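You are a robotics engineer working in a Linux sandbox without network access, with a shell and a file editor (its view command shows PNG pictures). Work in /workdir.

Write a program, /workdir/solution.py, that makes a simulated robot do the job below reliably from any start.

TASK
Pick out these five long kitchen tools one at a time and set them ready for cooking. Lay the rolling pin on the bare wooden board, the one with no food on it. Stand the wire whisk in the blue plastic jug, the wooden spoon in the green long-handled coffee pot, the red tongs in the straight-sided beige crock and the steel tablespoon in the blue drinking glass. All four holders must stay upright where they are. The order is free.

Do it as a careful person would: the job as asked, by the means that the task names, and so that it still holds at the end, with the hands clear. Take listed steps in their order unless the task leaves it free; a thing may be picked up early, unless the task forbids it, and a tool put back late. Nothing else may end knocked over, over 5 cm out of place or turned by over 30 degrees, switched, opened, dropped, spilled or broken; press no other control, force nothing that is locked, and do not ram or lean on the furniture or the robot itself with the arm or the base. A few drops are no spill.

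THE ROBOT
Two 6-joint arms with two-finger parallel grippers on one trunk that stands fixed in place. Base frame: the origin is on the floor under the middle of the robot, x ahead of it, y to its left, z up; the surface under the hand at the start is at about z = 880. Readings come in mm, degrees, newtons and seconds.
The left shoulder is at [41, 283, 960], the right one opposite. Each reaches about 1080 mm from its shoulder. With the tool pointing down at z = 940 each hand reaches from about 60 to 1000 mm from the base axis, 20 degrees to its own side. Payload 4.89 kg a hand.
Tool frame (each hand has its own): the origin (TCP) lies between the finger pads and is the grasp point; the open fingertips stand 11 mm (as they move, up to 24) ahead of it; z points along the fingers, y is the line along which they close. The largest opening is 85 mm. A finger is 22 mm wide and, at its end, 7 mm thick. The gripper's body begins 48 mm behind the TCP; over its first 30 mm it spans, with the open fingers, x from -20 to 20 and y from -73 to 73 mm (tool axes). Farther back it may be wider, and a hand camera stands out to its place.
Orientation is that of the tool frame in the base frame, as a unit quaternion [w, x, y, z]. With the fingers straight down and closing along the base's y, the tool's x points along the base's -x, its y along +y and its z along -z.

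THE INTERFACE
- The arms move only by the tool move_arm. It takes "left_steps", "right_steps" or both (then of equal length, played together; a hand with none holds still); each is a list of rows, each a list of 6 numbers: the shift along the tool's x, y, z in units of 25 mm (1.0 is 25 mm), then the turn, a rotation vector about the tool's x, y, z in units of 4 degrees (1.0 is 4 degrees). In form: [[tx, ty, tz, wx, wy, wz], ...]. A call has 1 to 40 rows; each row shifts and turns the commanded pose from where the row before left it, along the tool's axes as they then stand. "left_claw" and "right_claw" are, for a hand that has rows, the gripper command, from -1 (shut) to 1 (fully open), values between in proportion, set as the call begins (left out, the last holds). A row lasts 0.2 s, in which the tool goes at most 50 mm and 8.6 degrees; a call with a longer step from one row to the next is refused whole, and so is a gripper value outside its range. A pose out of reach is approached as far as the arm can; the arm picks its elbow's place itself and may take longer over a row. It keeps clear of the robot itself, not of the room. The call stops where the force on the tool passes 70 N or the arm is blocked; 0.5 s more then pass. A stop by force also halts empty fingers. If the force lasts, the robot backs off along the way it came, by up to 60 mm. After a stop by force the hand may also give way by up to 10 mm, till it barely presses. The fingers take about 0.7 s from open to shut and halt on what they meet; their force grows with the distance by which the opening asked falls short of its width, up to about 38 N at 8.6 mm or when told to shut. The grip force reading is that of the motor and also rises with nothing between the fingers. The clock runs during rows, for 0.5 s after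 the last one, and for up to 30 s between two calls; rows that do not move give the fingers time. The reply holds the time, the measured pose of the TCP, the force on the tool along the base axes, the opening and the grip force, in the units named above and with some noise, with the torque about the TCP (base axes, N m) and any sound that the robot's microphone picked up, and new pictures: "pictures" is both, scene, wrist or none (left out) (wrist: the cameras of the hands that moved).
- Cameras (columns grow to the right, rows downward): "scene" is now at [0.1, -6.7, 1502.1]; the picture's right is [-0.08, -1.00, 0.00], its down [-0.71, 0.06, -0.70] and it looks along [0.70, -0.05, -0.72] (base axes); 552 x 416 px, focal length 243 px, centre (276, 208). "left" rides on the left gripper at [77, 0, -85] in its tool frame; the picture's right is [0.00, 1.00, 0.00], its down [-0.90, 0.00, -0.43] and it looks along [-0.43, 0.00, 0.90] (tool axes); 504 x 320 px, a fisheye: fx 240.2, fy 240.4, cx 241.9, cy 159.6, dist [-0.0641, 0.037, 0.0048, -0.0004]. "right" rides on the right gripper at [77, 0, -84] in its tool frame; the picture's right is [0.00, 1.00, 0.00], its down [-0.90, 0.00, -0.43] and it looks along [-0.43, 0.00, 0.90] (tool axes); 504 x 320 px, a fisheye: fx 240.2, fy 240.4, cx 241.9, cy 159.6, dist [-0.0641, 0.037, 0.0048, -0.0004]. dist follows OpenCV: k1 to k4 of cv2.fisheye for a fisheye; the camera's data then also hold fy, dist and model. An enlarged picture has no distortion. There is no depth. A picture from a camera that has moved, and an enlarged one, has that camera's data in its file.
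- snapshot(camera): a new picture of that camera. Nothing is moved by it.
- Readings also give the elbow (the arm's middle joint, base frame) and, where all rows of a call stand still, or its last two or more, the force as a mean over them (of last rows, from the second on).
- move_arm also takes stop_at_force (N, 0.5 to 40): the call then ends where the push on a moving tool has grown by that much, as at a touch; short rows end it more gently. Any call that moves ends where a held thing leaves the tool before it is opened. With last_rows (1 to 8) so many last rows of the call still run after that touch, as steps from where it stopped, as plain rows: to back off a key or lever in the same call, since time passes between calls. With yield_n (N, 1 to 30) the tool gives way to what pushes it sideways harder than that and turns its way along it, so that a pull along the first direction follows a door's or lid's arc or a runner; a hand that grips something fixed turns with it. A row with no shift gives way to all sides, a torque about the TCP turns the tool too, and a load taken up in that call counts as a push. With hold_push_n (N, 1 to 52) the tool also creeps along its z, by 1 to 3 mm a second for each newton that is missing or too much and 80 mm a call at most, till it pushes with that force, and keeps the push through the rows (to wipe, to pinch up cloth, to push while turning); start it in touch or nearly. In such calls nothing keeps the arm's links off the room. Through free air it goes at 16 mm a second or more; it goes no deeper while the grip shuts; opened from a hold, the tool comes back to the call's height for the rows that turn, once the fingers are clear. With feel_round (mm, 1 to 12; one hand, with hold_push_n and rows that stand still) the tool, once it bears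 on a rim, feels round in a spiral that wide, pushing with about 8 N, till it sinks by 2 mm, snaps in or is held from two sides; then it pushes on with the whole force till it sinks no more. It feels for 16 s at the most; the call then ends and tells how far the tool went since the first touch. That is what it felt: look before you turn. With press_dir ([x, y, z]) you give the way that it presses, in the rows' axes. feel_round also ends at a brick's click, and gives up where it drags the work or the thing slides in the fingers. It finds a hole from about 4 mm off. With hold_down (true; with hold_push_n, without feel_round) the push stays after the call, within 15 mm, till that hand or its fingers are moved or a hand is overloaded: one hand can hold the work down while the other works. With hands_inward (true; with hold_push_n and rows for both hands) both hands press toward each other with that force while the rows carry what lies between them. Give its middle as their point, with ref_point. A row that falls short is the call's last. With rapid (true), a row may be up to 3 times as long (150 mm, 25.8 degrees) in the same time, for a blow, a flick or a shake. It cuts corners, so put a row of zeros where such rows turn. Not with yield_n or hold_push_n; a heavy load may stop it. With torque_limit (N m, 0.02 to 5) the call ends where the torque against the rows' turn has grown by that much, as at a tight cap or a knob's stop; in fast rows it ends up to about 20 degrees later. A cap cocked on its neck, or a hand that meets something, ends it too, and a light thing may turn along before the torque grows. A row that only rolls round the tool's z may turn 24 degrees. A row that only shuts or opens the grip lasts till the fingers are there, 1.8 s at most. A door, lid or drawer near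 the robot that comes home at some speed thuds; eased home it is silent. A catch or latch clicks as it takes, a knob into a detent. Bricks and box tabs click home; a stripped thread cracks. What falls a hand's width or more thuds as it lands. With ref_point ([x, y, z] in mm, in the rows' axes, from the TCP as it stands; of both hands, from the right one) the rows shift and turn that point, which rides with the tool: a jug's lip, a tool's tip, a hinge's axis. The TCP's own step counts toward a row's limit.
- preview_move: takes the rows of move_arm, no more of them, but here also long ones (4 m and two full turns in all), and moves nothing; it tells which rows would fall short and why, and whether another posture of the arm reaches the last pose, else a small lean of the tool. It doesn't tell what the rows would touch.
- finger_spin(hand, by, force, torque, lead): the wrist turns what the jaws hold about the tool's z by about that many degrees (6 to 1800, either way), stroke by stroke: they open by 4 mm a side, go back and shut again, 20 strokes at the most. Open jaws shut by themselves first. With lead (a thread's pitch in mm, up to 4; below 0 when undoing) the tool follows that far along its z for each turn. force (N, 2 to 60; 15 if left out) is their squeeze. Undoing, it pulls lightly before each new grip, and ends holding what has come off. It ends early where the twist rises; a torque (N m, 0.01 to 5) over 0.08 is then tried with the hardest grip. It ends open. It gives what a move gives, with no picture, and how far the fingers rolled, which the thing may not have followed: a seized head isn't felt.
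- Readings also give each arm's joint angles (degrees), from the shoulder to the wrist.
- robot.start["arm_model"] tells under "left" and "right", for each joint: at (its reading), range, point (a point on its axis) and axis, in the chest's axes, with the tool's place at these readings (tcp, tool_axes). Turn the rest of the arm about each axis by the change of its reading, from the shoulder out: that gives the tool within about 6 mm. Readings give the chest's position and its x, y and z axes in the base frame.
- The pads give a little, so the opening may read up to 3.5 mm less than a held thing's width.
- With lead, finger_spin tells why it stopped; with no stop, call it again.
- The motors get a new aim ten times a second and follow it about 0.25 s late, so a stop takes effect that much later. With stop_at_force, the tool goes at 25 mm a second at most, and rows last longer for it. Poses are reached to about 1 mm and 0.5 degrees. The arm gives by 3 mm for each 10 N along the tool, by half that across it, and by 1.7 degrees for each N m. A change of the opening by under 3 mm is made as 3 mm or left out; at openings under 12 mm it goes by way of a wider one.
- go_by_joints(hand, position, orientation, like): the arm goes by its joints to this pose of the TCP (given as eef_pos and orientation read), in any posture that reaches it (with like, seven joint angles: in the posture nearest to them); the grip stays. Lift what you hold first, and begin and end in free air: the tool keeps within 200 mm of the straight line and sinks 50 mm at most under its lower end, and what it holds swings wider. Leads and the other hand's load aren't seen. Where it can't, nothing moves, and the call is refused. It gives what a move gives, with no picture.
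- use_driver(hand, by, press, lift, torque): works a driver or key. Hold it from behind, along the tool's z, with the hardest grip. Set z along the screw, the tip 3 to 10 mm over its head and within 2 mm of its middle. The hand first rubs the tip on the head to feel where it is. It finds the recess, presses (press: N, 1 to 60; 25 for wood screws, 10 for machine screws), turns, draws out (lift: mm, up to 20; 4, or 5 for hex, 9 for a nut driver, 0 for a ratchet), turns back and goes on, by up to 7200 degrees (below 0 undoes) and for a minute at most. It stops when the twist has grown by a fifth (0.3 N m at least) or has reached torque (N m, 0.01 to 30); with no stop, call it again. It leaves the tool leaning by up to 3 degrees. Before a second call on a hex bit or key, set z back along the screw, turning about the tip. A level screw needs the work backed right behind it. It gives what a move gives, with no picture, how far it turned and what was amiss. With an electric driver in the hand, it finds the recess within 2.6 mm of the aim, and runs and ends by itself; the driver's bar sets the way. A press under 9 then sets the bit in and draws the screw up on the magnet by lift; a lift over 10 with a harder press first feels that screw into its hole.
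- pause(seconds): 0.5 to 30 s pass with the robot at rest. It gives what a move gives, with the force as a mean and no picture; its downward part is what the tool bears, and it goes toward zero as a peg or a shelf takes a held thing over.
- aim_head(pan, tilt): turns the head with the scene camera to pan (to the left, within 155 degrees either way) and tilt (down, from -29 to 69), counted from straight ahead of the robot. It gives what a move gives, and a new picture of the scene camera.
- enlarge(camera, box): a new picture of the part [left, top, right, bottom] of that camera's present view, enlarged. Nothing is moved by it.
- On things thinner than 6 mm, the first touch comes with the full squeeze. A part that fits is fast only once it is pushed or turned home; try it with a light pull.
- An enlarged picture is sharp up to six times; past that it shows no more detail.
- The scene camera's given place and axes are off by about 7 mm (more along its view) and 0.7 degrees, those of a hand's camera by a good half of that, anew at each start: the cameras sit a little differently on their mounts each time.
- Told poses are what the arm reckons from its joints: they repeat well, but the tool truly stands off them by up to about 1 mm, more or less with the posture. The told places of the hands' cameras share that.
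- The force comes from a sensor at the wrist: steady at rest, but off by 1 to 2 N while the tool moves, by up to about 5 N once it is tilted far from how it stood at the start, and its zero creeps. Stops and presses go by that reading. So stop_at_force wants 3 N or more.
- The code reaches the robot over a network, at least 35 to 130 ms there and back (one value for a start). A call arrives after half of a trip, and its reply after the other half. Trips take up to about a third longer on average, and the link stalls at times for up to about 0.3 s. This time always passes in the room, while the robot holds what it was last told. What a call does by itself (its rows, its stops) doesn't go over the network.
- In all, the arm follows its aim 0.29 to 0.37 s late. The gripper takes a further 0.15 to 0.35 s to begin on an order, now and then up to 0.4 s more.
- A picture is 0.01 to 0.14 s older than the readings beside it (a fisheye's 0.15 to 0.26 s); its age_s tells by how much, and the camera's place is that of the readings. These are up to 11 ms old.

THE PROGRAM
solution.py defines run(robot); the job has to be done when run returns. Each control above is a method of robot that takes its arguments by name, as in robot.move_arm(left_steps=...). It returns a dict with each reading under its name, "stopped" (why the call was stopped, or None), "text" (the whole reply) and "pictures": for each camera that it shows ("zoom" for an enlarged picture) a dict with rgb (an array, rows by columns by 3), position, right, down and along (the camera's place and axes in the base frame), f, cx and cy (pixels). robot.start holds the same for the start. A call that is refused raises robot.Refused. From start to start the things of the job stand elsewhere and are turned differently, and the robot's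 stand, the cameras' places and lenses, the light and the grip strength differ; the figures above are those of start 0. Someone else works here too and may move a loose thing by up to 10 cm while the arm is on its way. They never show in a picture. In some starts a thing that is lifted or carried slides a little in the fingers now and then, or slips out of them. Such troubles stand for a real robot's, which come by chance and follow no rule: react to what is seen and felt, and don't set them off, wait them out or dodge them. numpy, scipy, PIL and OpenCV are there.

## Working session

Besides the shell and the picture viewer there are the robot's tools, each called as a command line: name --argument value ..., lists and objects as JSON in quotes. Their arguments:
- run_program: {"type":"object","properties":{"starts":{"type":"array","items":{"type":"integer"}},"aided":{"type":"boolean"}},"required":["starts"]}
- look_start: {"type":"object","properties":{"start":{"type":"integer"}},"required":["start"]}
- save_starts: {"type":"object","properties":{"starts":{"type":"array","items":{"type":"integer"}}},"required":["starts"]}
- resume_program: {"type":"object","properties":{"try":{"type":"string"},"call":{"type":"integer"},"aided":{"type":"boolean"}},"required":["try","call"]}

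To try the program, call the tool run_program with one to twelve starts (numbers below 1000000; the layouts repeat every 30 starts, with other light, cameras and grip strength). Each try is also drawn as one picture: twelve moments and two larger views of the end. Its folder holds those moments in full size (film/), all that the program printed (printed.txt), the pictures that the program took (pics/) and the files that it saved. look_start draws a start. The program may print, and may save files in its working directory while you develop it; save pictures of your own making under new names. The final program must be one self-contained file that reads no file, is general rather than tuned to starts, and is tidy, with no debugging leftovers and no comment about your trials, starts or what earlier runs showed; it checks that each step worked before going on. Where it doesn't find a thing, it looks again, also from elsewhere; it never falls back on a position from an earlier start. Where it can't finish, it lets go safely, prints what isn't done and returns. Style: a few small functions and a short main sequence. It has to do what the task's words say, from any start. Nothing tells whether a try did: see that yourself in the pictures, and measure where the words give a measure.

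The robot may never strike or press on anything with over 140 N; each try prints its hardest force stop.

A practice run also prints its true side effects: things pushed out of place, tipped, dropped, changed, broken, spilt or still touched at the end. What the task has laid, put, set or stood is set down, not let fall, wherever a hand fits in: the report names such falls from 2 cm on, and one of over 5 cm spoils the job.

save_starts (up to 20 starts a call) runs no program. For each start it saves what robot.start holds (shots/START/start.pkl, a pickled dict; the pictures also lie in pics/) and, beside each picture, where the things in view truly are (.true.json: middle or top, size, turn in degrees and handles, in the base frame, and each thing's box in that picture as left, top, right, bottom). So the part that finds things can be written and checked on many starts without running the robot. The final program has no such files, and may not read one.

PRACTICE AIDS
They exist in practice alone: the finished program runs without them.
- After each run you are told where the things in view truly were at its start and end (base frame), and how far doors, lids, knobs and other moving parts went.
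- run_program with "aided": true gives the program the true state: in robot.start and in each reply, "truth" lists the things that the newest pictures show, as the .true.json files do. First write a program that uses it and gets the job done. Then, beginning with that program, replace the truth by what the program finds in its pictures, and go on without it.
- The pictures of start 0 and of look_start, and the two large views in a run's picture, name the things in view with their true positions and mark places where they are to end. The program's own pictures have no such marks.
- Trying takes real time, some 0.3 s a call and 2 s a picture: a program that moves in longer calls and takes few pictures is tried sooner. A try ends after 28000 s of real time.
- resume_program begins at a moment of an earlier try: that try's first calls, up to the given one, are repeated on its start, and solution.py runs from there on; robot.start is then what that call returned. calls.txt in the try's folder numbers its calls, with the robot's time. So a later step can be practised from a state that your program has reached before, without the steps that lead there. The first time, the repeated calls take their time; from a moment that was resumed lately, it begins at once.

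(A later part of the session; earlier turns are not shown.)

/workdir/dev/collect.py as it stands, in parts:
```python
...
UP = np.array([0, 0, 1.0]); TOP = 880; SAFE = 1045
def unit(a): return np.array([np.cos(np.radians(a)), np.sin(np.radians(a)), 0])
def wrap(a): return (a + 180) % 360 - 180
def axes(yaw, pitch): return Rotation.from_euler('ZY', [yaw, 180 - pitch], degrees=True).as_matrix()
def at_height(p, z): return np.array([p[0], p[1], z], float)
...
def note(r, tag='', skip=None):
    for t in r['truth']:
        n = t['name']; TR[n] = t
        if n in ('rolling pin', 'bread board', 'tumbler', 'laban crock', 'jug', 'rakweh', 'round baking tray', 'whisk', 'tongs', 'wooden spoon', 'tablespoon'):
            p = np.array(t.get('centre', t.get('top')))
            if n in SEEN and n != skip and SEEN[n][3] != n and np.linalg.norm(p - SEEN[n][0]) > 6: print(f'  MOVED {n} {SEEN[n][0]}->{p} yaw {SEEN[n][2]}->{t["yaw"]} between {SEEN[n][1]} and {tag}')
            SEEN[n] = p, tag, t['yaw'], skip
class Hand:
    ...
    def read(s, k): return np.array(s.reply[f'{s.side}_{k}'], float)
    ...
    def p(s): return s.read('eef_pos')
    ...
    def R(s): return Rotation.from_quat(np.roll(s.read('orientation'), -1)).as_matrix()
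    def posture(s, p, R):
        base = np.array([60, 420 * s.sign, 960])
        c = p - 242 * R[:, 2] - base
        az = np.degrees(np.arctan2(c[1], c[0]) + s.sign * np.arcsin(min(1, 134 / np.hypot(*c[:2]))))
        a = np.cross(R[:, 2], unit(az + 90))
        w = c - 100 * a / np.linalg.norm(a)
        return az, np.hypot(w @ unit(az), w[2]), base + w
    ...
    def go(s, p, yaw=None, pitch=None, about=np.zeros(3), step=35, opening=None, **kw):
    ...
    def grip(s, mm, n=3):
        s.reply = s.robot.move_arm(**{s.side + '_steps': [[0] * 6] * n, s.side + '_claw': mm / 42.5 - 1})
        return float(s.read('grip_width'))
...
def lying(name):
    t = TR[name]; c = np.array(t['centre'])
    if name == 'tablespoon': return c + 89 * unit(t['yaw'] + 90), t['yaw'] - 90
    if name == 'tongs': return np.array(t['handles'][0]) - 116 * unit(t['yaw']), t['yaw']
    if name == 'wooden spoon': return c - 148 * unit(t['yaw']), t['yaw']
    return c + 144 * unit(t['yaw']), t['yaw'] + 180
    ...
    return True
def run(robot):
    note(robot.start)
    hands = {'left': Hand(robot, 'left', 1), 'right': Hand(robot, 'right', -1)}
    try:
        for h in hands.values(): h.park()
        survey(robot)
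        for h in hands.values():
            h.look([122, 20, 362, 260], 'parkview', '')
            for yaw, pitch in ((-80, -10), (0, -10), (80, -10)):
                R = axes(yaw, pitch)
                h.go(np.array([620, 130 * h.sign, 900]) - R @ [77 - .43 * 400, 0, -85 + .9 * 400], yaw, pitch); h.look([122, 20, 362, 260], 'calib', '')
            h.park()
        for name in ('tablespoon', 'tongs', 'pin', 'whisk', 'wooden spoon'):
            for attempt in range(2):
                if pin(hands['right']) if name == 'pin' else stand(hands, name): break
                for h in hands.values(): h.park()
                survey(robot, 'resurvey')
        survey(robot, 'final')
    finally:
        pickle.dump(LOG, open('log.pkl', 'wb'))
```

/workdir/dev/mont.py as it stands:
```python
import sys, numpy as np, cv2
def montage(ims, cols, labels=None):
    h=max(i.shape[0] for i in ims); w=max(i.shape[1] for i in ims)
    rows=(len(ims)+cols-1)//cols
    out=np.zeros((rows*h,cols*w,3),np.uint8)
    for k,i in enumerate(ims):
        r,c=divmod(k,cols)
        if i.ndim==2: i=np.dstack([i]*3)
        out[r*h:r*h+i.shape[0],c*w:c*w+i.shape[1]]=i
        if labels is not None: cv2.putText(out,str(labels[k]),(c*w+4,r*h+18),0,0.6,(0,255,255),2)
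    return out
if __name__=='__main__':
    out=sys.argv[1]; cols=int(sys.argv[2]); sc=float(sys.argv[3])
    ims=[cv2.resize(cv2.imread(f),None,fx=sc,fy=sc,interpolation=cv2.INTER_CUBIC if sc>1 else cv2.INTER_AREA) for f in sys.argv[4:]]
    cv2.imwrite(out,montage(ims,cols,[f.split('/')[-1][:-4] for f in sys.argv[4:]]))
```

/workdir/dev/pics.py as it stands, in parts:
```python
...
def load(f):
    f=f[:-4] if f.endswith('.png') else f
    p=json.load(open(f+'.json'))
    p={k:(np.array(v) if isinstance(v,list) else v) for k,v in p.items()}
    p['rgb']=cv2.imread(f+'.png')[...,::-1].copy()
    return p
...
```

```bash
cd /workdir; cat runs/008_start42/printed.txt | cut -c1-220; echo; cat runs/008_start36/printed.txt | cut -c1-220; echo; cat runs/007_start0/printed.txt | cut -c1-200 | tail -30
```

```text
  tablespoon tilt 22 touch 905.6 up 906.9
  tablespoon closed: t=56.4 w=11.3 F=31.7 [53.  0. 46.]
  plan yaw 31 pitch 68 lean 0 margin 0
   SHORT 16.0 [ 997.   69. 1029.] [ 18.  69.   0.  31. 169.  78.  -5.]
  foot [ 1. -0. -0.]
   SHORT 17.0 [ 946.   41. 1083.] [ 17.  57.   0.  52. 175.  77.  -5.]
  rest tilt 90 yaw 122.0 c [-13.  19.  81.]
   SHORT 4.0 [ 380. -340. 1400.] [-10. -12.   0.  60.  48.  90. -10.]
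  tongs closed: t=108.2 w=3.9 F=28.4 [ 19.  -6.  30.  47. -18.  48.]
  MOVED rolling pin [665.  70. 915.]->[665.  79. 915.] yaw 180.0->-179.0 between tongs:closed and tongs:lifted
  plan yaw 8 pitch 39 lean 17 margin 0
  SLID tongs peek: t=122.8 w=3.9 F=28.6 [ 20.  -6.  42.  48. -17.  61.]
  foot [-1. -1. 10.]
  rest tilt 54 yaw -18.0 c [ 52.   4. 119.]
  rolling pin closed: t=154.8 w=55.9 F=31.8 [  -0.    1.   10. -171.    2.   14.]
  pin down 930.0
  SLID rolling pin down: t=166.4 w=55.9 F=31.1 [  -1.   -0.   10. -171.    1.   10.]
  pin rests [13.  0. 34.]
  whisk tilt 30 touch 908.0 up 910.9
  whisk closed: t=191.6 w=20.0 F=31.4 [ 54.  -1.  32. -21.   0.   3.]
  plan yaw 9 pitch 41 lean 19 margin 0
  foot [-1. -0. -5.]
  rest tilt 62 yaw -165.0 c [ 33.   8. 123.]
  wooden spoon tilt 30 touch 909.7 up 910.8
  wooden spoon closed: t=242.1 w=10.8 F=31.9 [29. -0. 39. 80.  1. 71.]
   STOP stopped in row 5 (left hand): the held thing left the tool; the commanded pose is now the measured one
  SLID wooden spoon lifted: t=245.3 w=0.0 F=24.3 [-51.   0. 177.  -1.   1. 208.]
  LOST
  wooden spoon tilt 30 touch 909.7 up 910.7
  wooden spoon closed: t=278.0 w=10.8 F=31.9 [29. -0. 39. 79. -0. 70.]
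   STOP stopped in row 4 (left hand): the held thing left the tool; the commanded pose is now the measured one
  SLID wooden spoon lifted: t=281.1 w=0.0 F=22.7 [-47.  -0. 160.   4.   1. 191.]
  LOST

  tablespoon tilt 22 touch 906.1 up 907.2
  tablespoon closed: t=62.7 w=11.2 F=21.1 [52.  5. 46.]
  plan yaw 13 pitch 56 lean 12 margin 0
  SLID tablespoon peek: t=80.0 w=11.2 F=20.3 [51.  1. 51.]
  foot [-1.  1.  2.]
  rest tilt 79 yaw 110.0 c [26.  0. 86.]
  MOVED wooden spoon [700. -99. 892.]->[701. -93. 892.] yaw -179.0->179.0 between tongs:hover and tongs:closed
  tongs closed: t=119.6 w=3.9 F=17.3 [ 18.  -6.  33.  46. -17.  51.]
  MOVED rolling pin [665. -29. 915.]->[665.  -9. 915.] yaw 180.0->-177.0 between tongs:closed and tongs:lifted
  plan yaw 0 pitch 39 lean 17 margin 0
  foot [ 0.  3. -2.]
  rest tilt 55 yaw -18.0 c [ 51.   7. 121.]
  rolling pin closed: t=169.3 w=55.1 F=21.0 [   0.    0.   23. -170.   -0.   29.]
   STOP stopped in row 9 (right hand): the held thing left the tool; the commanded pose is now the measured one
  MOVED wooden spoon [701. -93. 892.]->[ 651. -130.  892.] yaw 179.0->153.0 between rolling pin:closed and rolling pin:peek
  SLID rolling pin over: t=175.7 w=6.0 F=2.0 [  17.   -9.  107. -153.   -9.  106.]
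  pin down 916.4
  SLID rolling pin down: t=181.6 w=0.0 F=11.0 [   7.   96.    8. -163.   98.    8.]
  pin rests [-7. 96. 22.]
  whisk tilt 22 touch 907.3 up 910.3
  whisk closed: t=207.8 w=20.0 F=20.9 [ 57.  -1.  22. -22.  -0.   4.]
  plan yaw -1 pitch 49 lean 19 margin 0
  foot [-2. -3. -4.]
  rest tilt 62 yaw -179.0 c [ 34.   1. 123.]
  wooden spoon tilt 30 touch 909.0 up 910.8
  wooden spoon closed: t=261.2 w=11.7 F=20.7 [29.  2. 39. 79.  6. 70.]
   STOP stopped in row 6 (left hand): the held thing left the tool; the commanded pose is now the measured one
  SLID wooden spoon lifted: t=264.8 w=0.0 F=14.9 [-49.  -3. 178.   1.  -1. 209.]
  LOST
  wooden spoon tilt 30 touch 909.2 up 911.0
  wooden spoon closed: t=299.8 w=10.9 F=20.7 [29.  0. 39. 79.  2. 70.]
  plan yaw 10 pitch 43 lean 17 margin 0
  SLID wooden spoon peek: t=317.4 w=10.4 F=20.5 [26.  0. 51. 70.  0. 92.]
  foot [-1.  1.  9.]
  SLID wooden spoon down: t=327.1 w=10.4 F=21.2 [30.  0. 46. 79.  1. 79.]
  rest tilt 52 yaw 10.0 c [ 46.  12. 121.]

tablespoon
  touch 906.1
  closed: t=21.7 w=11.2 F=37.9 c_hand=[54. -0. 42.] h_hand=[ 0. -0.  0.] tilt=0
  tip [-9. -4. -1.]
  open: c=[982.0, 57.0, 969.0] yaw=123.0 tilt=61
   SHORT 4.124318125460335 [-45.1 -24.2   0.   88.3  64.   89.8 -45.1]
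pin
  MOVED tongs [654. -16. 905.]->[656. -11. 907.] yaw 177.0->179.0 between rolling pin:above and rolling pin:closed
  MOVED wooden spoon [650.   1. 892.]->[652.   5. 893.] yaw -179.0->-177.0 between rolling pin:above and rolling pin:closed
  closed: t=71.0 w=55.6 F=37.2 c_hand=[ 1. -0. 10.] h_hand=[-169.   -4.   15.] tilt=2
  MOVED tongs [656. -11. 907.]->[656. -12. 903.] yaw 179.0->179.0 between rolling pin:closed and rolling pin:lifted
  SLID down: t=81.8 w=55.2 F=36.3 c_hand=[ 1.  0. 10.] h_hand=[-169.   -2.   11.] tilt=1
  clear: c=[547.0, -506.0, 920.0] yaw=104.0 tilt=0
tongs
  closed: t=106.9 w=4.0 F=34.4 c_hand=[18. -6. 28.] h_hand=[ 46. -17.  46.] tilt=2
  tip [ -0. -22.  -2.]
  open: c=[798.0, -131.0, 1004.0] yaw=81.0 tilt=54
whisk
  touch 906.9
  closed: t=158.2 w=20.4 F=37.5 c_hand=[71. -1. 19.] h_hand=[-9.  0. 11.] tilt=0
  tip [-14.   0.  -8.]
  open: c=[724.0, 369.0, 1008.0] yaw=179.0 tilt=61
wooden spoon
  touch 909.3
  closed: t=210.1 w=10.8 F=37.5 c_hand=[34.  0. 42.] h_hand=[84. -1. 73.] tilt=10
  SLID down: t=236.1 w=10.8 F=38.1 c_hand=[36. -0. 38.] h_hand=[90. -0. 61.] tilt=55
  tip [-4. 24. -9.]
  open: c=[521.0, 494.0, 1004.0] yaw=-80.0 tilt=51
```

```bash
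cd /workdir; ls runs/009_start42/pics runs/009_start42/film; ls runs/008_start42/pics | tail -40; python3 - <<'E'
import pickle,glob
L=pickle.load(open('runs/008_start42/log.pkl','rb')); Z=sorted(glob.glob('runs/008_start42/pics/*_zoom.png'))
for l,z in zip(L,Z): print(z.split('/')[-1],l['kind'],l.get('name'), end=' | ')
E
```

```text
runs/009_start42/film:
00_0s.png
01_21s.png
02_37s.png
03_56s.png
04_75s.png
05_91s.png
06_110s.png
07_130s.png
08_155s.png
09_184s.png
10_210s.png
11_244s.png

runs/009_start42/pics:
162_zoom.json
162_zoom.png
163_left.json
163_left.png
169_scene.json
169_scene.png
170_zoom.json
170_zoom.png
171_scene.json
171_scene.png
172_zoom.json
172_zoom.png
174_zoom.json
174_zoom.png
176_zoom.json
176_zoom.png
183_zoom.json
183_zoom.png
186_zoom.json
186_zoom.png
190_scene.json
190_scene.png
191_zoom.json
191_zoom.png
192_scene.json
192_scene.png
193_zoom.json
193_zoom.png
194_scene.json
194_scene.png
195_zoom.json
195_zoom.png
196_scene.json
196_scene.png
197_zoom.json
197_zoom.png
198_scene.json
198_scene.png
199_zoom.json
199_zoom.png
200_scene.json
200_scene.png
201_zoom.json
201_zoom.png
005_zoom.png survey None | 007_zoom.png survey None | 009_zoom.png survey None | 010_zoom.png parkview  | 012_zoom.png calib  | 015_zoom.png calib  | 017_zoom.png calib  | 020_zoom.png parkview  | 022_zoom.png calib  | 025_zoom.png calib  | 027_zoom.png calib  | 031_zoom.png above tablespoon | 034_zoom.png hover tablespoon | 041_zoom.png closed tablespoon | 045_zoom.png lifted tablespoon | 049_zoom.png peek tablespoon | 050_zoom.png peek_up tablespoon | 052_zoom.png mouth tablespoon | 056_zoom.png down tablespoon | 060_zoom.png free tablespoon | 066_zoom.png above tongs | 068_zoom.png hover tongs | 074_zoom.png closed tongs | 078_zoom.png lifted tongs | 082_zoom.png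 peek tongs | 083_zoom.png peek_up tongs | 085_zoom.png mouth tongs | 089_zoom.png down tongs | 092_zoom.png free tongs | 098_zoom.png above rolling pin | 100_zoom.png hover rolling pin | 105_zoom.png closed rolling pin | 109_zoom.png peek rolling pin | 113_zoom.png down rolling pin | 116_zoom.png free rolling pin | 120_zoom.png above whisk | 122_zoom.png hover whisk | 129_zoom.png closed whisk | 133_zoom.png lifted whisk | 136_zoom.png peek whisk | 137_zoom.png peek_up whisk | 139_zoom.png mouth whisk | 143_zoom.png down whisk | 146_zoom.png free whisk | 151_zoom.png above wooden spoon | 153_zoom.png hover wooden spoon | 160_zoom.png closed wooden spoon | 163_zoom.png lifted wooden spoon | 168_zoom.png resurvey None | 170_zoom.png resurvey None | 172_zoom.png resurvey None | 174_zoom.png above wooden spoon | 176_zoom.png hover wooden spoon | 183_zoom.png closed wooden spoon | 186_zoom.png lifted wooden spoon | 191_zoom.png resurvey None | 193_zoom.png resurvey None | 195_zoom.png resurvey None | 197_zoom.png final None | 199_zoom.png final None | 201_zoom.png final None | 
```

```bash
cd /workdir; P=runs/008_start42/pics; python3 dev/mont.py view/a.png 3 1 $P/151_zoom.png $P/153_zoom.png $P/160_zoom.png $P/163_zoom.png runs/009_start42/pics/163_left.png runs/009_start42/film/11_244s.png
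```

```text
(no output)
```

View /workdir/view/a.png

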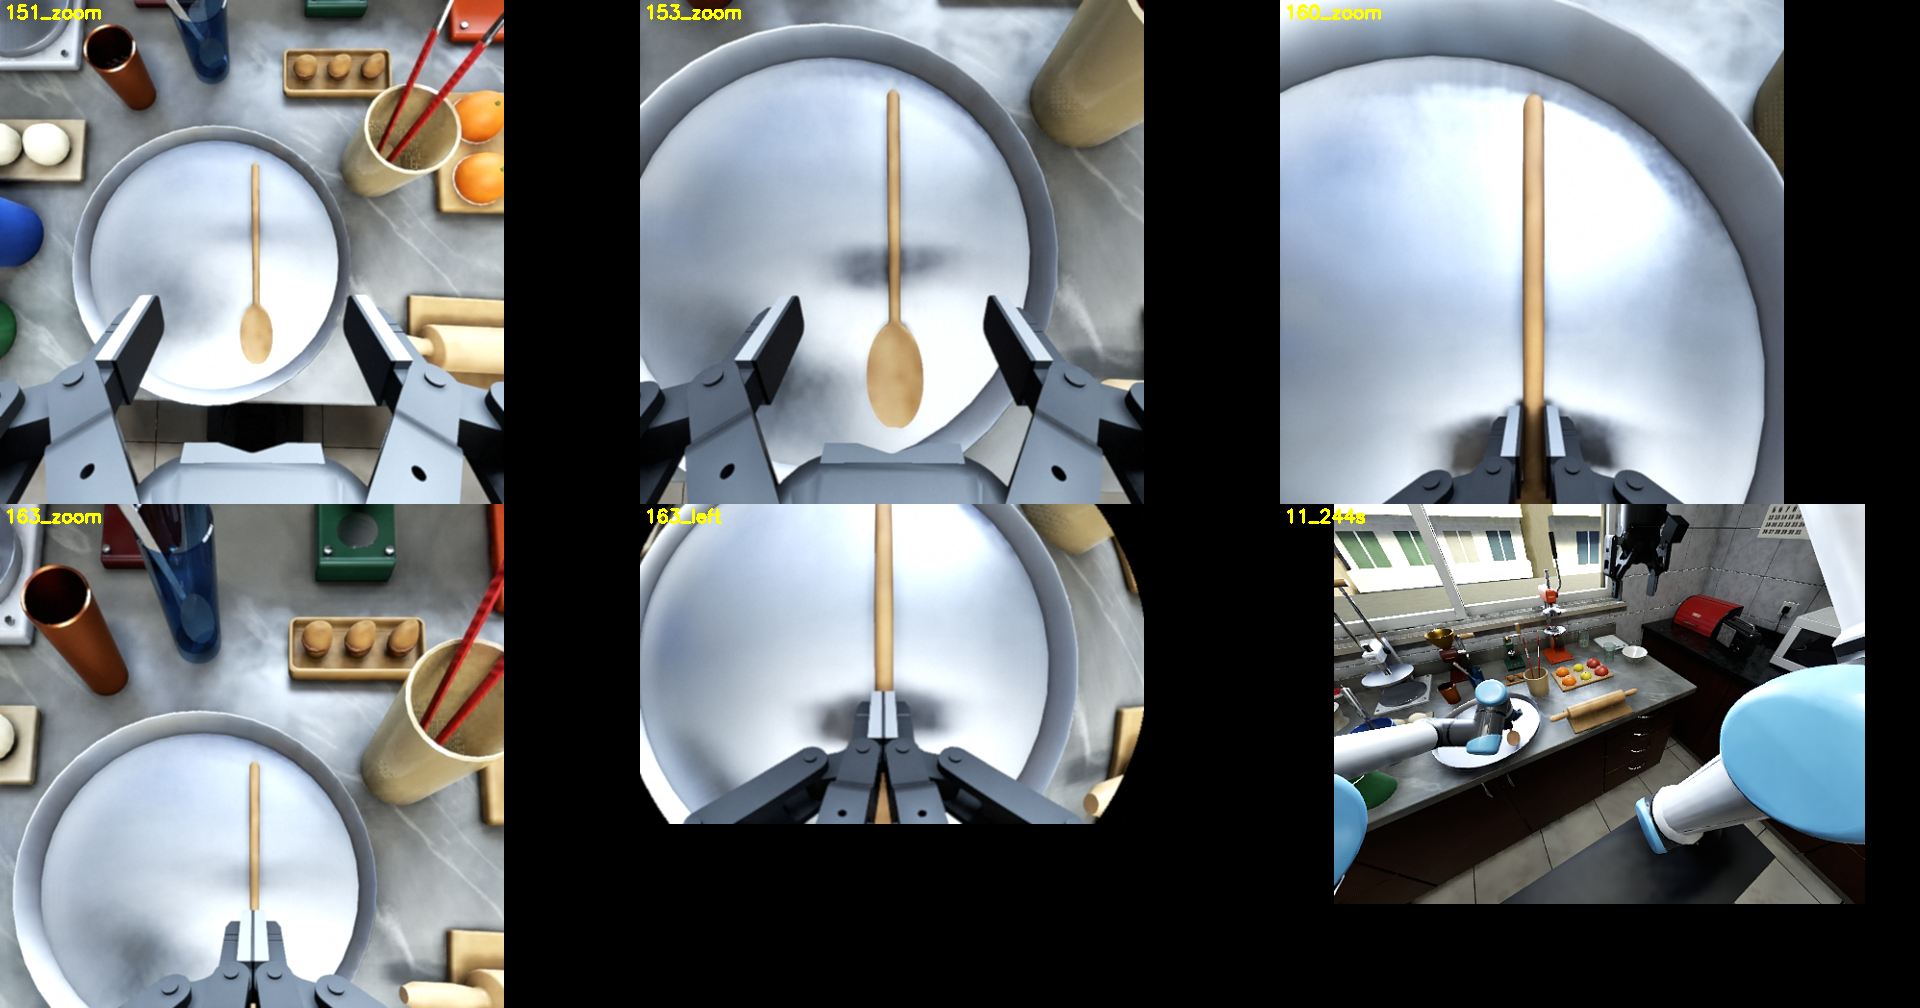

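```bash
cd /workdir; python3 - <<'E'
s=open('dev/collect.py').read()
s=s[:s.index('def run(robot):')]
s+='''
def run(robot):
    h = Hand(robot, 'left', 1); h.yaw, h.pitch = -179, -30
    name='wooden spoon'
    h.reply = robot.move_arm(left_steps=[[0]*6], pictures='wrist'); note(h.reply,'',name)
    print(TR[name])
    for tilt, s, lift, w0 in [(30,185,0,20),(20,185,1,20),(10,185,1,20),(0,185,1,20),(30,170,0,20),(30,150,0,20),(20,170,0,20),(30,185,-1,20),(30,185,1.5,36),(20,185,1.5,36),(30,197,0,20),(20,197,0,20)]:
        foot, yaw = lying(name); yaw = h.yaw + wrap(yaw-h.yaw)
        g = at_height(foot + s * unit(yaw), 890); q = g - 17 * axes(yaw, -tilt)[:, 2]
        h.go(q + 25 * UP, yaw, -tilt, opening=w0); h.go(q - 8 * UP, step=2, stop_at_force=4); z = h.p[2]
        h.go(h.p + lift * UP); w = h.grip(0); F=h.read('ft_force'); p0=h.p
        ok = h.go(h.p + 30 * UP, step=10, pictures='wrist'); note(h.reply, '', name); t = TR[name]
        print(tilt,s,lift,w0,'touch',z,'closed at',p0[2],'w',w,'F',F,'->',ok, h.read('grip_width'), h.read('grip_force'), (h.R.T @ (t['centre'] - h.p)).round(), (h.R.T @ (t['handles'][0] - h.p)).round(), t['tilt'])
        if ok: h.go(p0+UP, step=6, stop_at_force=5)
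        h.grip(30); h.go(h.p+50*UP, pictures='wrist'); note(h.reply,'',name)
'''
open('solution.py','w').write(s)
E
```

```text
(no output)
```

resume_program --try "008_start42" --call 127 --aided true

```text
start 42: the program ran to its end; ended at 409 s after 96 calls; force stops 0; side effects: none; picture: runs/010_start42/film.png
truly, at the start (base frame, mm): rolling pin middle [665.0, 70.0, 915.0], turned 180.0 degrees; bread board middle [570.0, -357.0, 886.0], turned -92.0 degrees; tablespoon middle [634.0, -175.0, 883.0], turned 90.0 degrees; tumbler top [1018.0, 82.0, 890.0], turned 121.0 degrees; tongs middle [704.0, -16.0, 905.0], turned 177.0 degrees; laban crock top [850.0, -180.0, 886.0], turned 90.0 degrees; whisk middle [700.0, 145.0, 911.0], turned 180.0 degrees; jug top [733.0, 389.0, 884.0], turned 103.0 degrees; wooden spoon middle [700.0, 1.0, 892.0], turned -179.0 degrees; rakweh top [586.0, 418.0, 884.0], turned 90.0 degrees; coffee pot middle [586.0, 487.0, 955.0], turned 90.0 degrees; measuring jug middle [727.0, 413.0, 945.0], turned 103.0 degrees; round baking tray middle [700.0, 70.0, 894.0], turned 90.0 degrees
truly, at the end (base frame, mm): rolling pin middle [583.0, -357.0, 920.0], turned -92.0 degrees; bread board middle [570.0, -357.0, 886.0], turned -92.0 degrees; tongs middle [899.0, -172.0, 1005.0], turned -18.0 degrees; laban crock top [849.0, -174.0, 886.0], turned 92.0 degrees; whisk middle [766.0, 397.0, 1007.0], turned -165.0 degrees; jug top [733.0, 388.0, 884.0], turned 104.0 degrees; wooden spoon middle [699.0, 10.0, 892.0], turned 179.0 degrees; rakweh top [586.0, 418.0, 884.0], turned 90.0 degrees; round baking tray middle [700.0, 70.0, 894.0], turned 90.0 degrees; yoghurt crock middle [849.0, -174.0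, 933.0], turned 92.0 degrees; walnut middle [1000.0, -68.0, 900.0], turned 90.0 degrees; coffee bean beaker middle [970.0, 199.0, 923.0], turned -90.0 degrees; orange half middle [823.0, -325.0, 915.0], turned 90.0 degrees; drinking glass middle [1017.0, 83.0, 933.0], turned 121.0 degrees; walnut middle [1000.0, -120.0, 900.0], turned 110.0 degrees; walnut tray middle [1000.0, -120.0, 888.0], turned -90.0 degrees
truly, parts that move: coffee mill crank turns from 0 (shut) to 360 (open) degrees: 0 at the start, 0 to 0 on the way, 0 at the end; nutcracker crank turns from 0 (shut) to 1080 (open) degrees: 0 at the start, 0 to 0 on the way, 0 at the end; nutcracker ram slides from 0 (shut) to 31 (open) mm: 0 at the start, 0 to 0 on the way, 0 at the end
{'name': 'wooden spoon', 'centre': [700.0, 5.0, 892.0], 'size': [299.0, 48.0, 16.0], 'yaw': -179.0, 'tilt': 0, 'foot_top_z': [884.0, 900.0], 'handles': [[759.0, 6.0, 890.0]]}
   STOP stopped in row 5 (left hand): the held thing left the tool; the commanded pose is now the measured one
30 185 0 20 touch 910.9 closed at 911.1 w 10.8 F [ 0.  -1.1  1.2] -> False 0.0 26.0 [14. -2. 64.] [65. -0. 96.] 0
20 185 1 20 touch 910.8 closed at 912.2 w 10.8 F [-0.3 -0.6  1.2] -> True 10.8 31.9 [34.  0. 34.] [90.  0. 55.] 2
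10 185 1 20 touch 910.2 closed at 911.3 w 11.3 F [-0.7 -0.2  0.6] -> True 11.3 31.7 [36. -0. 26.] [94. -1. 38.] 1
0 185 1 20 touch 908.6 closed at 909.6 w 10.8 F [ 0.1 -0.3  1.1] -> True 10.8 31.3 [37. -0. 18.] [96. -0. 19.] 12
30 170 0 20 touch 910.8 closed at 911.0 w 11.3 F [-1.3 -0.1  1.9] -> True 11.3 31.6 [17. -1. 32.] [68. -0. 61.] 12
30 150 0 20 touch 910.6 closed at 910.9 w 11.3 F [-0.8 -1.   1.4] -> True 11.3 31.5 [ 0. -0. 22.] [50.  0. 53.] 9
20 170 0 20 touch 910.6 closed at 910.9 w 11.3 F [-2.1  0.4  3.2] -> True 11.3 31.5 [19.  0. 28.] [75. -1. 50.] 12
30 185 -1 20 touch 910.9 closed at 910.6 w 10.8 F [-0.5 -2.4  4.4] -> True 10.8 31.4 [30. -0. 39.] [81.  0. 69.] 4
30 185 1.5 36 touch 909.8 closed at 910.8 w 10.8 F [-0.6 -0.8  1.6] -> True 10.8 32.4 [31.  0. 39.] [81.  0. 69.] 2
20 185 1.5 36 touch 909.6 closed at 911.2 w 10.8 F [-0.4 -0.7  0.9] -> True 10.8 31.3 [34.  0. 32.] [88.  1. 54.] 2
30 197 0 20 touch 910.7 closed at 911.0 w 10.8 F [ 0.  -0.6  1.7] -> True 10.8 32.2 [40.  0. 45.] [91.  0. 76.] 3
20 197 0 20 touch 910.8 closed at 911.2 w 10.8 F [-0.5 -0.5  1.1] -> True 10.8 31.7 [44.  0. 37.] [99.  1. 58.] 1
```

```bash
cd /workdir; sed -n 76,92p runs/008_start42/calls.txt | tr '\n' ';'; python3 - <<'E'
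s=open('dev/collect.py').read()
s=s[:s.index('def run(robot):')]
s+='''
def run(robot):
    h = Hand(robot, 'right', -1); h.yaw, h.pitch = 1, 0
    name='rolling pin'
    h.reply = robot.move_arm(right_steps=[[0]*6], pictures='wrist'); note(h.reply,'',name)
    print(TR[name], h.p)
    for dx, w0 in [(0,78),(0,70),(0,64),(25,70),(50,78)]:
        g = np.array(TR[name]['centre'])+[dx,0,0]; yaw = (TR[name]['yaw'] + 70) % 180 - 70
        h.go(g + 55 * UP, yaw, 0, opening=w0); ok=h.go(g - 8 * UP, step=5, stop_at_force=5, pictures='both'); note(h.reply,'')
        print(dx,w0,ok,h.p-g,h.read('ft_force'),h.read('moment'),TR['whisk']['centre'],TR[name]['centre'],TR['wooden spoon']['centre'])
        h.go(g+60*UP, pictures='wrist'); note(h.reply,'')
'''
open('solution.py','w').write(s)
E
```

```text
76 138.0 s move_arm;77 142.1 s move_arm;78 146.3 s move_arm;79 146.4 s enlarge;80 148.2 s move_arm;81 148.3 s enlarge;82 150.2 s move_arm;83 153.2 s move_arm;84 154.8 s move_arm;85 154.8 s enlarge;86 156.7 s move_arm;87 158.6 s move_arm;88 162.6 s move_arm;89 162.7 s enlarge;90 164.5 s move_arm;91 166.4 s move_arm;92 166.4 s enlarge;
```

resume_program --try "008_start42" --call 82 --aided true

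```text
start 42: the program ran to its end; ended at 182 s after 16 calls; force stops 0; side effects: none; picture: runs/011_start42/film.png
truly, at the start (base frame, mm): rolling pin middle [665.0, 70.0, 915.0], turned 180.0 degrees; bread board middle [570.0, -357.0, 886.0], turned -92.0 degrees; tablespoon middle [634.0, -175.0, 883.0], turned 90.0 degrees; tumbler top [1018.0, 82.0, 890.0], turned 121.0 degrees; tongs middle [704.0, -16.0, 905.0], turned 177.0 degrees; laban crock top [850.0, -180.0, 886.0], turned 90.0 degrees; whisk middle [700.0, 145.0, 911.0], turned 180.0 degrees; jug top [733.0, 389.0, 884.0], turned 103.0 degrees; wooden spoon middle [700.0, 1.0, 892.0], turned -179.0 degrees; rakweh top [586.0, 418.0, 884.0], turned 90.0 degrees; coffee pot middle [586.0, 487.0, 955.0], turned 90.0 degrees; measuring jug middle [727.0, 413.0, 945.0], turned 103.0 degrees; round baking tray middle [700.0, 70.0, 894.0], turned 90.0 degrees
truly, at the end (base frame, mm): rolling pin middle [665.0, 79.0, 915.0], turned -179.0 degrees; bread board middle [570.0, -357.0, 886.0], turned -92.0 degrees; tablespoon middle [1005.0, 101.0, 971.0], turned 122.0 degrees; tumbler top [1018.0, 82.0, 890.0], turned 121.0 degrees; tongs middle [899.0, -172.0, 1005.0], turned -18.0 degrees; laban crock top [849.0, -174.0, 886.0], turned 92.0 degrees; whisk middle [700.0, 147.0, 911.0], turned 179.0 degrees; jug top [733.0, 389.0, 884.0], turned 103.0 degrees; wooden spoon middle [700.0, 5.0, 892.0], turned -179.0 degrees; rakweh top [586.0, 418.0, 884.0], turned 90.0 degrees; round baking tray middle [700.0, 70.0, 894.0], turned 90.0 degrees; coffee bean beaker middle [970.0, 199.0, 923.0], turned -90.0 degrees; yoghurt crock middle [849.0, -174.0, 933.0], turned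 92.0 degrees; dough ball middle [870.0, 325.0, 909.0], turned 90.0 degrees; drinking glass middle [1017.0, 83.0, 933.0], turned 121.0 degrees; measuring jug middle [727.0, 413.0, 945.0], turned 103.0 degrees
truly, parts that move: coffee mill crank turns from 0 (shut) to 360 (open) degrees: 0 at the start, 0 to 0 on the way, 0 at the end; nutcracker crank turns from 0 (shut) to 1080 (open) degrees: 0 at the start, 0 to 0 on the way, 0 at the end; nutcracker ram slides from 0 (shut) to 31 (open) mm: 0 at the start, 0 to 0 on the way, 0 at the end
{'name': 'rolling pin', 'centre': [665.0, 79.0, 915.0], 'size': [420.0, 55.0, 55.0], 'yaw': -179.0, 'tilt': 26, 'foot_top_z': [873.0, 958.0], 'handles': [[835.0, 84.0, 911.0], [495.0, 75.0, 920.0]]} [664.7  79.3 970. ]
0 78 False [ 0.1  0.3 10.2] [ 0.  -0.1 -0.2] [ 0.03 -0.02  0.02] [700.0, 145.0, 911.0] [665.0, 79.0, 915.0] [700.0, 5.0, 892.0]
0 70 True [ 0.2  0.6 -8.5] [-0.5 -0.2  0.5] [ 0.05 -0.08  0.03] [700.0, 147.0, 911.0] [665.0, 79.0, 915.0] [700.0, 5.0, 892.0]
0 64 True [ 0.1  0.4 -8.5] [-0.2 -0.2  0.3] [ 0.08 -0.04  0.03] [700.0, 147.0, 911.0] [665.0, 79.0, 915.0] [700.0, 5.0, 892.0]
25 70 True [ 0.1 -0.4 -7.7] [-0.4  0.   0.4] [ 0.02 -0.08  0.02] [700.0, 147.0, 911.0] [665.0, 79.0, 915.0] [700.0, 5.0, 892.0]
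50 78 True [ 0.  -0.2 -9.1] [ 0.  -0.1  0.1] [0.05 0.   0.02] [700.0, 147.0, 911.0] [665.0, 79.0, 915.0] [700.0, 5.0, 892.0]
```

```bash
cd /workdir
P=runs/008_start42/pics; Q=runs/008_start36/pics; python3 dev/mont.py view/a.png 3 1.15 $P/005_zoom.png $P/007_zoom.png $P/009_zoom.png $Q/005_zoom.png $Q/007_zoom.png $Q/009_zoom.png
```

```text
(no output)
```

View /workdir/view/a.png

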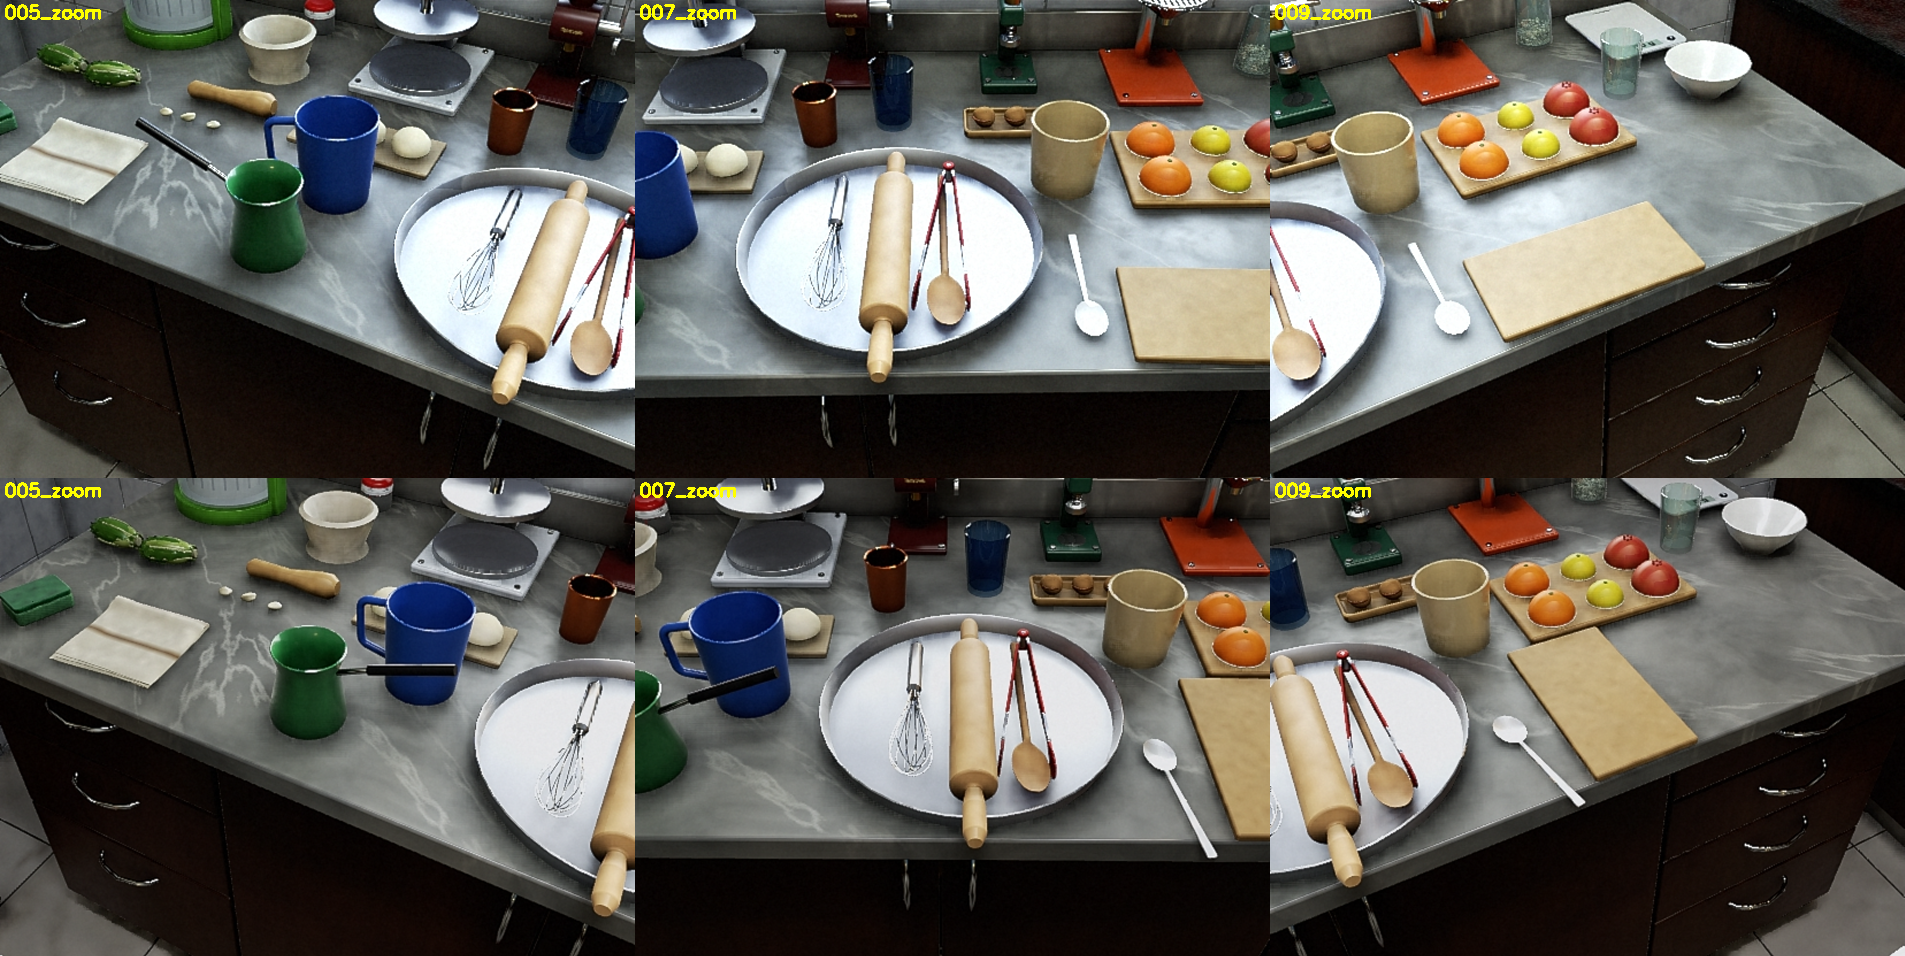

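```bash
cd /workdir; python3 - <<'E'
import pickle,numpy as np
s=pickle.load(open('shots/0/start.pkl','rb'))
m=s['arm_model']['right']
for k,v in m.items():
    if isinstance(v,list) and v and isinstance(v[0],dict):
        for j in v: print(j)
    else: print(k,v)
print(s.keys()); print({k:(v if k!='rgb' else v.shape) for k,v in s['pictures']['right'].items()})
E
cat runs/008_start42/pics/034_zoom.json; tail -c 600 runs/008_start42/calls.txt | tr '\n' ';'
```

```text
at [13.65, 4.28, 0.0, 79.8, 84.11, 90.0, 13.67]
range [[-170.0, 170.0], [-95.0, 112.0], [0.0, 0.0], [2.0, 164.0], [-66.0, 273.0], [-170.0, 170.0], [-175.0, 175.0]]
point [[60.0, -420.0, 0.0], [27.4, -285.9, 0.0], [27.4, -285.9, 0.0], [89.2, -405.7, 423.8], [468.1, -313.7, 464.3], [438.1, -190.3, 464.3], [535.3, -166.6, 364.3]]
axis [[0.0, 0.0, 1.0], [-0.2361, 0.9717, 0.0], [0.0, 0.0, 0.0], [-0.2361, 0.9717, 0.0], [0.2361, -0.9717, 0.0], [-0.9717, -0.2361, -0.0006], [0.0005, 0.0002, -1.0]]
slides [False, False, False, False, False, False, False]
tcp [535.4, -166.6, 222.3]
tool_axes [[-1.0, 0.0002, -0.0005], [0.0002, 1.0, 0.0002], [0.0005, 0.0002, -1.0]]
dict_keys(['stopped', 'text', 'time', 'left_eef_pos', 'left_orientation', 'left_ft_force', 'left_moment', 'left_grip_width', 'left_grip_force', 'left_joint angles', 'left_elbow', 'right_eef_pos', 'right_orientation', 'right_ft_force', 'right_moment', 'right_grip_width', 'right_grip_force', 'right_joint angles', 'right_elbow', 'chest position', 'chest axes', 'head pan, tilt', 'pictures', 'arm_model'])
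{'position': array([ 458.7, -166.6, 1266.5]), 'right': array([-0.001 ,  1.    ,  0.0021]), 'down': array([ 0.9026, -0.    ,  0.4306]), 'along': array([ 0.4306,  0.0023, -0.9026]), 'f': 240.2, 'cx': 241.9, 'cy': 159.6, 'fy': 240.4, 'dist': array([-0.0641,  0.037 ,  0.0048, -0.0004]), 'model': 'fisheye', 'age_s': 0.235, 'rgb': (320, 504, 3)}
{"position": [661.6, -174.0, 1103.4], "right": [0.0053, 1.0, 0.001], "down": [0.9983, -0.0052, 0.0579], "along": [0.0579, 0.0006, -0.9984], "f": 246.6, "cx": 251.6, "cy": 250.9, "age_s": 0.207}e;143 258.5 s aim_head;144 258.5 s enlarge;145 265.8 s move_arm;146 265.8 s enlarge;147 267.9 s move_arm;148 267.9 s enlarge;149 270.0 s move_arm;150 272.1 s move_arm;151 274.9 s move_arm;152 276.2 s move_arm;153 278.0 s move_arm;154 278.1 s enlarge;155 279.9 s move_arm;156 281.1 s move_arm;157 281.2 s enlarge;158 288.5 s move_arm;159 289.8 s move_arm;160 291.4 s aim_head;161 291.5 s enlarge;162 292.9 s aim_head;163 292.9 s enlarge;164 294.3 s aim_head;165 294.4 s enlarge;166 296.1 s aim_head;167 296.1 s enlarge;168 297.5 s aim_head;169 297.5 s enlarge;170 298.9 s aim_head;171 299.0 s enlarge;
```

```bash
cd /workdir; sed -n 33,46p runs/008_start42/calls.txt | tr '\n' ';'; python3 - <<'E'
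s=open('dev/collect.py').read()
s=s[:s.index('def run(robot):')]
s+='''
def run(robot):
    h = Hand(robot, 'right', -1); h.yaw, h.pitch = 31, 68
    print(h.p, h.R.round(2), h.posture(h.p,h.R))
    for k in range(6):
        ok=h.go(h.p - 5 * UP, step=1.6, stop_at_force=3, pictures='scene'); note(h.reply,'')
        print(ok,h.p,h.read('ft_force'),h.read('joint angles'),h.reply['text'][:260].replace('\\n',' '), TR.get('laban crock',{}).get('top'))
        if not ok: break
'''
open('solution.py','w').write(s)
E
```

```text
33 56.4 s move_arm;34 56.4 s enlarge;35 58.3 s move_arm;36 60.1 s move_arm;37 60.2 s enlarge;38 62.7 s move_arm;39 67.7 s move_arm;40 67.8 s enlarge;41 67.8 s enlarge;42 69.9 s move_arm;43 69.9 s enlarge;44 74.8 s move_arm;45 79.7 s move_arm;46 79.7 s enlarge;
```

resume_program --try "008_start42" --call 44 --aided true

```text
start 42: the program ran to its end; ended at 83 s after 5 calls; force stops 0; side effects: bench spoon is still touched; laban crock is still touched; picture: runs/012_start42/film.png
truly, at the start (base frame, mm): rolling pin middle [665.0, 70.0, 915.0], turned 180.0 degrees; bread board middle [570.0, -357.0, 886.0], turned -92.0 degrees; tablespoon middle [634.0, -175.0, 883.0], turned 90.0 degrees; tumbler top [1018.0, 82.0, 890.0], turned 121.0 degrees; tongs middle [704.0, -16.0, 905.0], turned 177.0 degrees; laban crock top [850.0, -180.0, 886.0], turned 90.0 degrees; whisk middle [700.0, 145.0, 911.0], turned 180.0 degrees; jug top [733.0, 389.0, 884.0], turned 103.0 degrees; wooden spoon middle [700.0, 1.0, 892.0], turned -179.0 degrees; rakweh top [586.0, 418.0, 884.0], turned 90.0 degrees; coffee pot middle [586.0, 487.0, 955.0], turned 90.0 degrees; measuring jug middle [727.0, 413.0, 945.0], turned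 103.0 degrees; round baking tray middle [700.0, 70.0, 894.0], turned 90.0 degrees
truly, at the end (base frame, mm): rolling pin middle [665.0, 70.0, 915.0], turned 180.0 degrees; bread board middle [570.0, -357.0, 886.0], turned -92.0 degrees; tablespoon middle [1018.0, 80.0, 979.0], turned 121.0 degrees; tumbler top [1018.0, 82.0, 890.0], turned 121.0 degrees; tongs middle [704.0, -16.0, 904.0], turned 177.0 degrees; laban crock top [850.0, -180.0, 886.0], turned 89.0 degrees; whisk middle [700.0, 145.0, 911.0], turned 180.0 degrees; jug top [733.0, 389.0, 884.0], turned 103.0 degrees; wooden spoon middle [700.0, 1.0, 892.0], turned -179.0 degrees; rakweh top [586.0, 418.0, 884.0], turned 90.0 degrees; drinking glass middle [1017.0, 83.0, 933.0], turned 121.0 degrees; coffee mill crank middle [1170.0, 79.0, 1057.0], turned to 0.0 degrees (shut 0.0, open 360.0); coffee bean beaker middle [970.0, 199.0, 923.0], turned -90.0 degrees; walnut tray middle [1000.0, -120.0, 888.0], turned -90.0 degrees; nutcracker ram middle [1150.0, -120.0, 984.0], slid to 0.0 (shut 0.0, open 31.0); nutcracker crank middle [1150.0, -157.0, 1068.0], turned to 0.0 degrees (shut 0.0, open 1080.0)
truly, parts that move: coffee mill crank turns from 0 (shut) to 360 (open) degrees: 0 at the start, 0 to 0 on the way, 0 at the end; nutcracker crank turns from 0 (shut) to 1080 (open) degrees: 0 at the start, 0 to 0 on the way, 0 at the end; nutcracker ram slides from 0 (shut) to 31 (open) mm: 0 at the start, 0 to 0 on the way, 0 at the end
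[ 996.9   69.1 1059. ] [[-0.32 -0.51  0.8 ]
 [-0.19  0.86  0.48]
 [-0.93  0.   -0.37]] (np.float64(17.41399978989796), np.float64(789.6706154649636), array([ 767.75057165,  -57.57788574, 1056.30690712]))
True [ 997.1   68.9 1054.1] [-0.4  1.1 -2.2] [ 17.4  68.8   0.   30.  165.9  77.7  -5.2] time: 76.7 left_eef_pos: [380.5, 340.2, 1399.9] left_orientation: [0.0, 0.002, 1.0, -0.002] left_ft_force: [-0.1, 0.0, -0.2] left_mean force: [-0.09, -0.02, -0.1] left_moment: [-0.02, 0.0, 0.02] left_grip_width: 85.1 left_grip_force: 0.1 left_joint angles: [-1 [850.0, -180.0, 886.0]
True [ 997.1   68.9 1049. ] [-0.2  1.3 -2. ] [ 17.4  69.1   0.   30.4 167.1  77.5  -4.9] time: 78.5 left_eef_pos: [380.5, 340.2, 1399.9] left_orientation: [0.0, 0.002, 1.0, -0.002] left_ft_force: [-0.1, 0.1, -0.2] left_mean force: [-0.13, -0.05, -0.1] left_moment: [-0.04, -0.01, 0.02] left_grip_width: 85.1 left_grip_force: 0.1 left_joint angles: [ [850.0, -180.0, 886.0]
True [ 996.6   69.1 1046.7] [-0.7  1.3 -1.5] [ 17.3  69.3   0.   30.7 168.   77.1  -5.5] time: 80.4 left_eef_pos: [380.2, 340.3, 1400.0] left_orientation: [0.0, 0.002, 1.0, -0.002] left_ft_force: [-0.4, 0.1, 0.1] left_mean force: [-0.13, -0.03, -0.04] left_moment: [-0.03, -0.04, 0.03] left_grip_width: 85.1 left_grip_force: 0.0 left_joint angles: [ [850.0, -180.0, 886.0]
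True [ 996.8   67.9 1044.5] [-0.5  1.9 -2.2] [ 17.4  69.3   0.   30.8 167.8  77.7  -5.2] time: 82.3 left_eef_pos: [379.8, 340.4, 1400.2] left_orientation: [0.001, 0.002, 1.0, -0.002] left_ft_force: [-0.1, 0.0, 0.0] left_mean force: [-0.12, -0.01, -0.06] left_moment: [-0.02, -0.01, 0.03] left_grip_width: 85.1 left_grip_force: 0.0 left_joint angles: [850.0, -180.0, 886.0]
False [ 997.8   67.9 1044.7] [-0.3  1.4 -2.2] [ 17.4  69.4   0.   30.4 167.1  77.7  -4.8] time: 83.3 left_eef_pos: [380.3, 340.4, 1400.0] left_orientation: [0.0, 0.002, 1.0, -0.002] left_ft_force: [0.0, 0.0, 0.1] left_moment: [-0.02, 0.01, 0.02] left_grip_width: 85.1 left_grip_force: 0.0 left_joint angles: [-10.1, -11.7, 0.0, 59.0, 47.3, 89.8, -10. [850.0, -180.0, 886.0]
```

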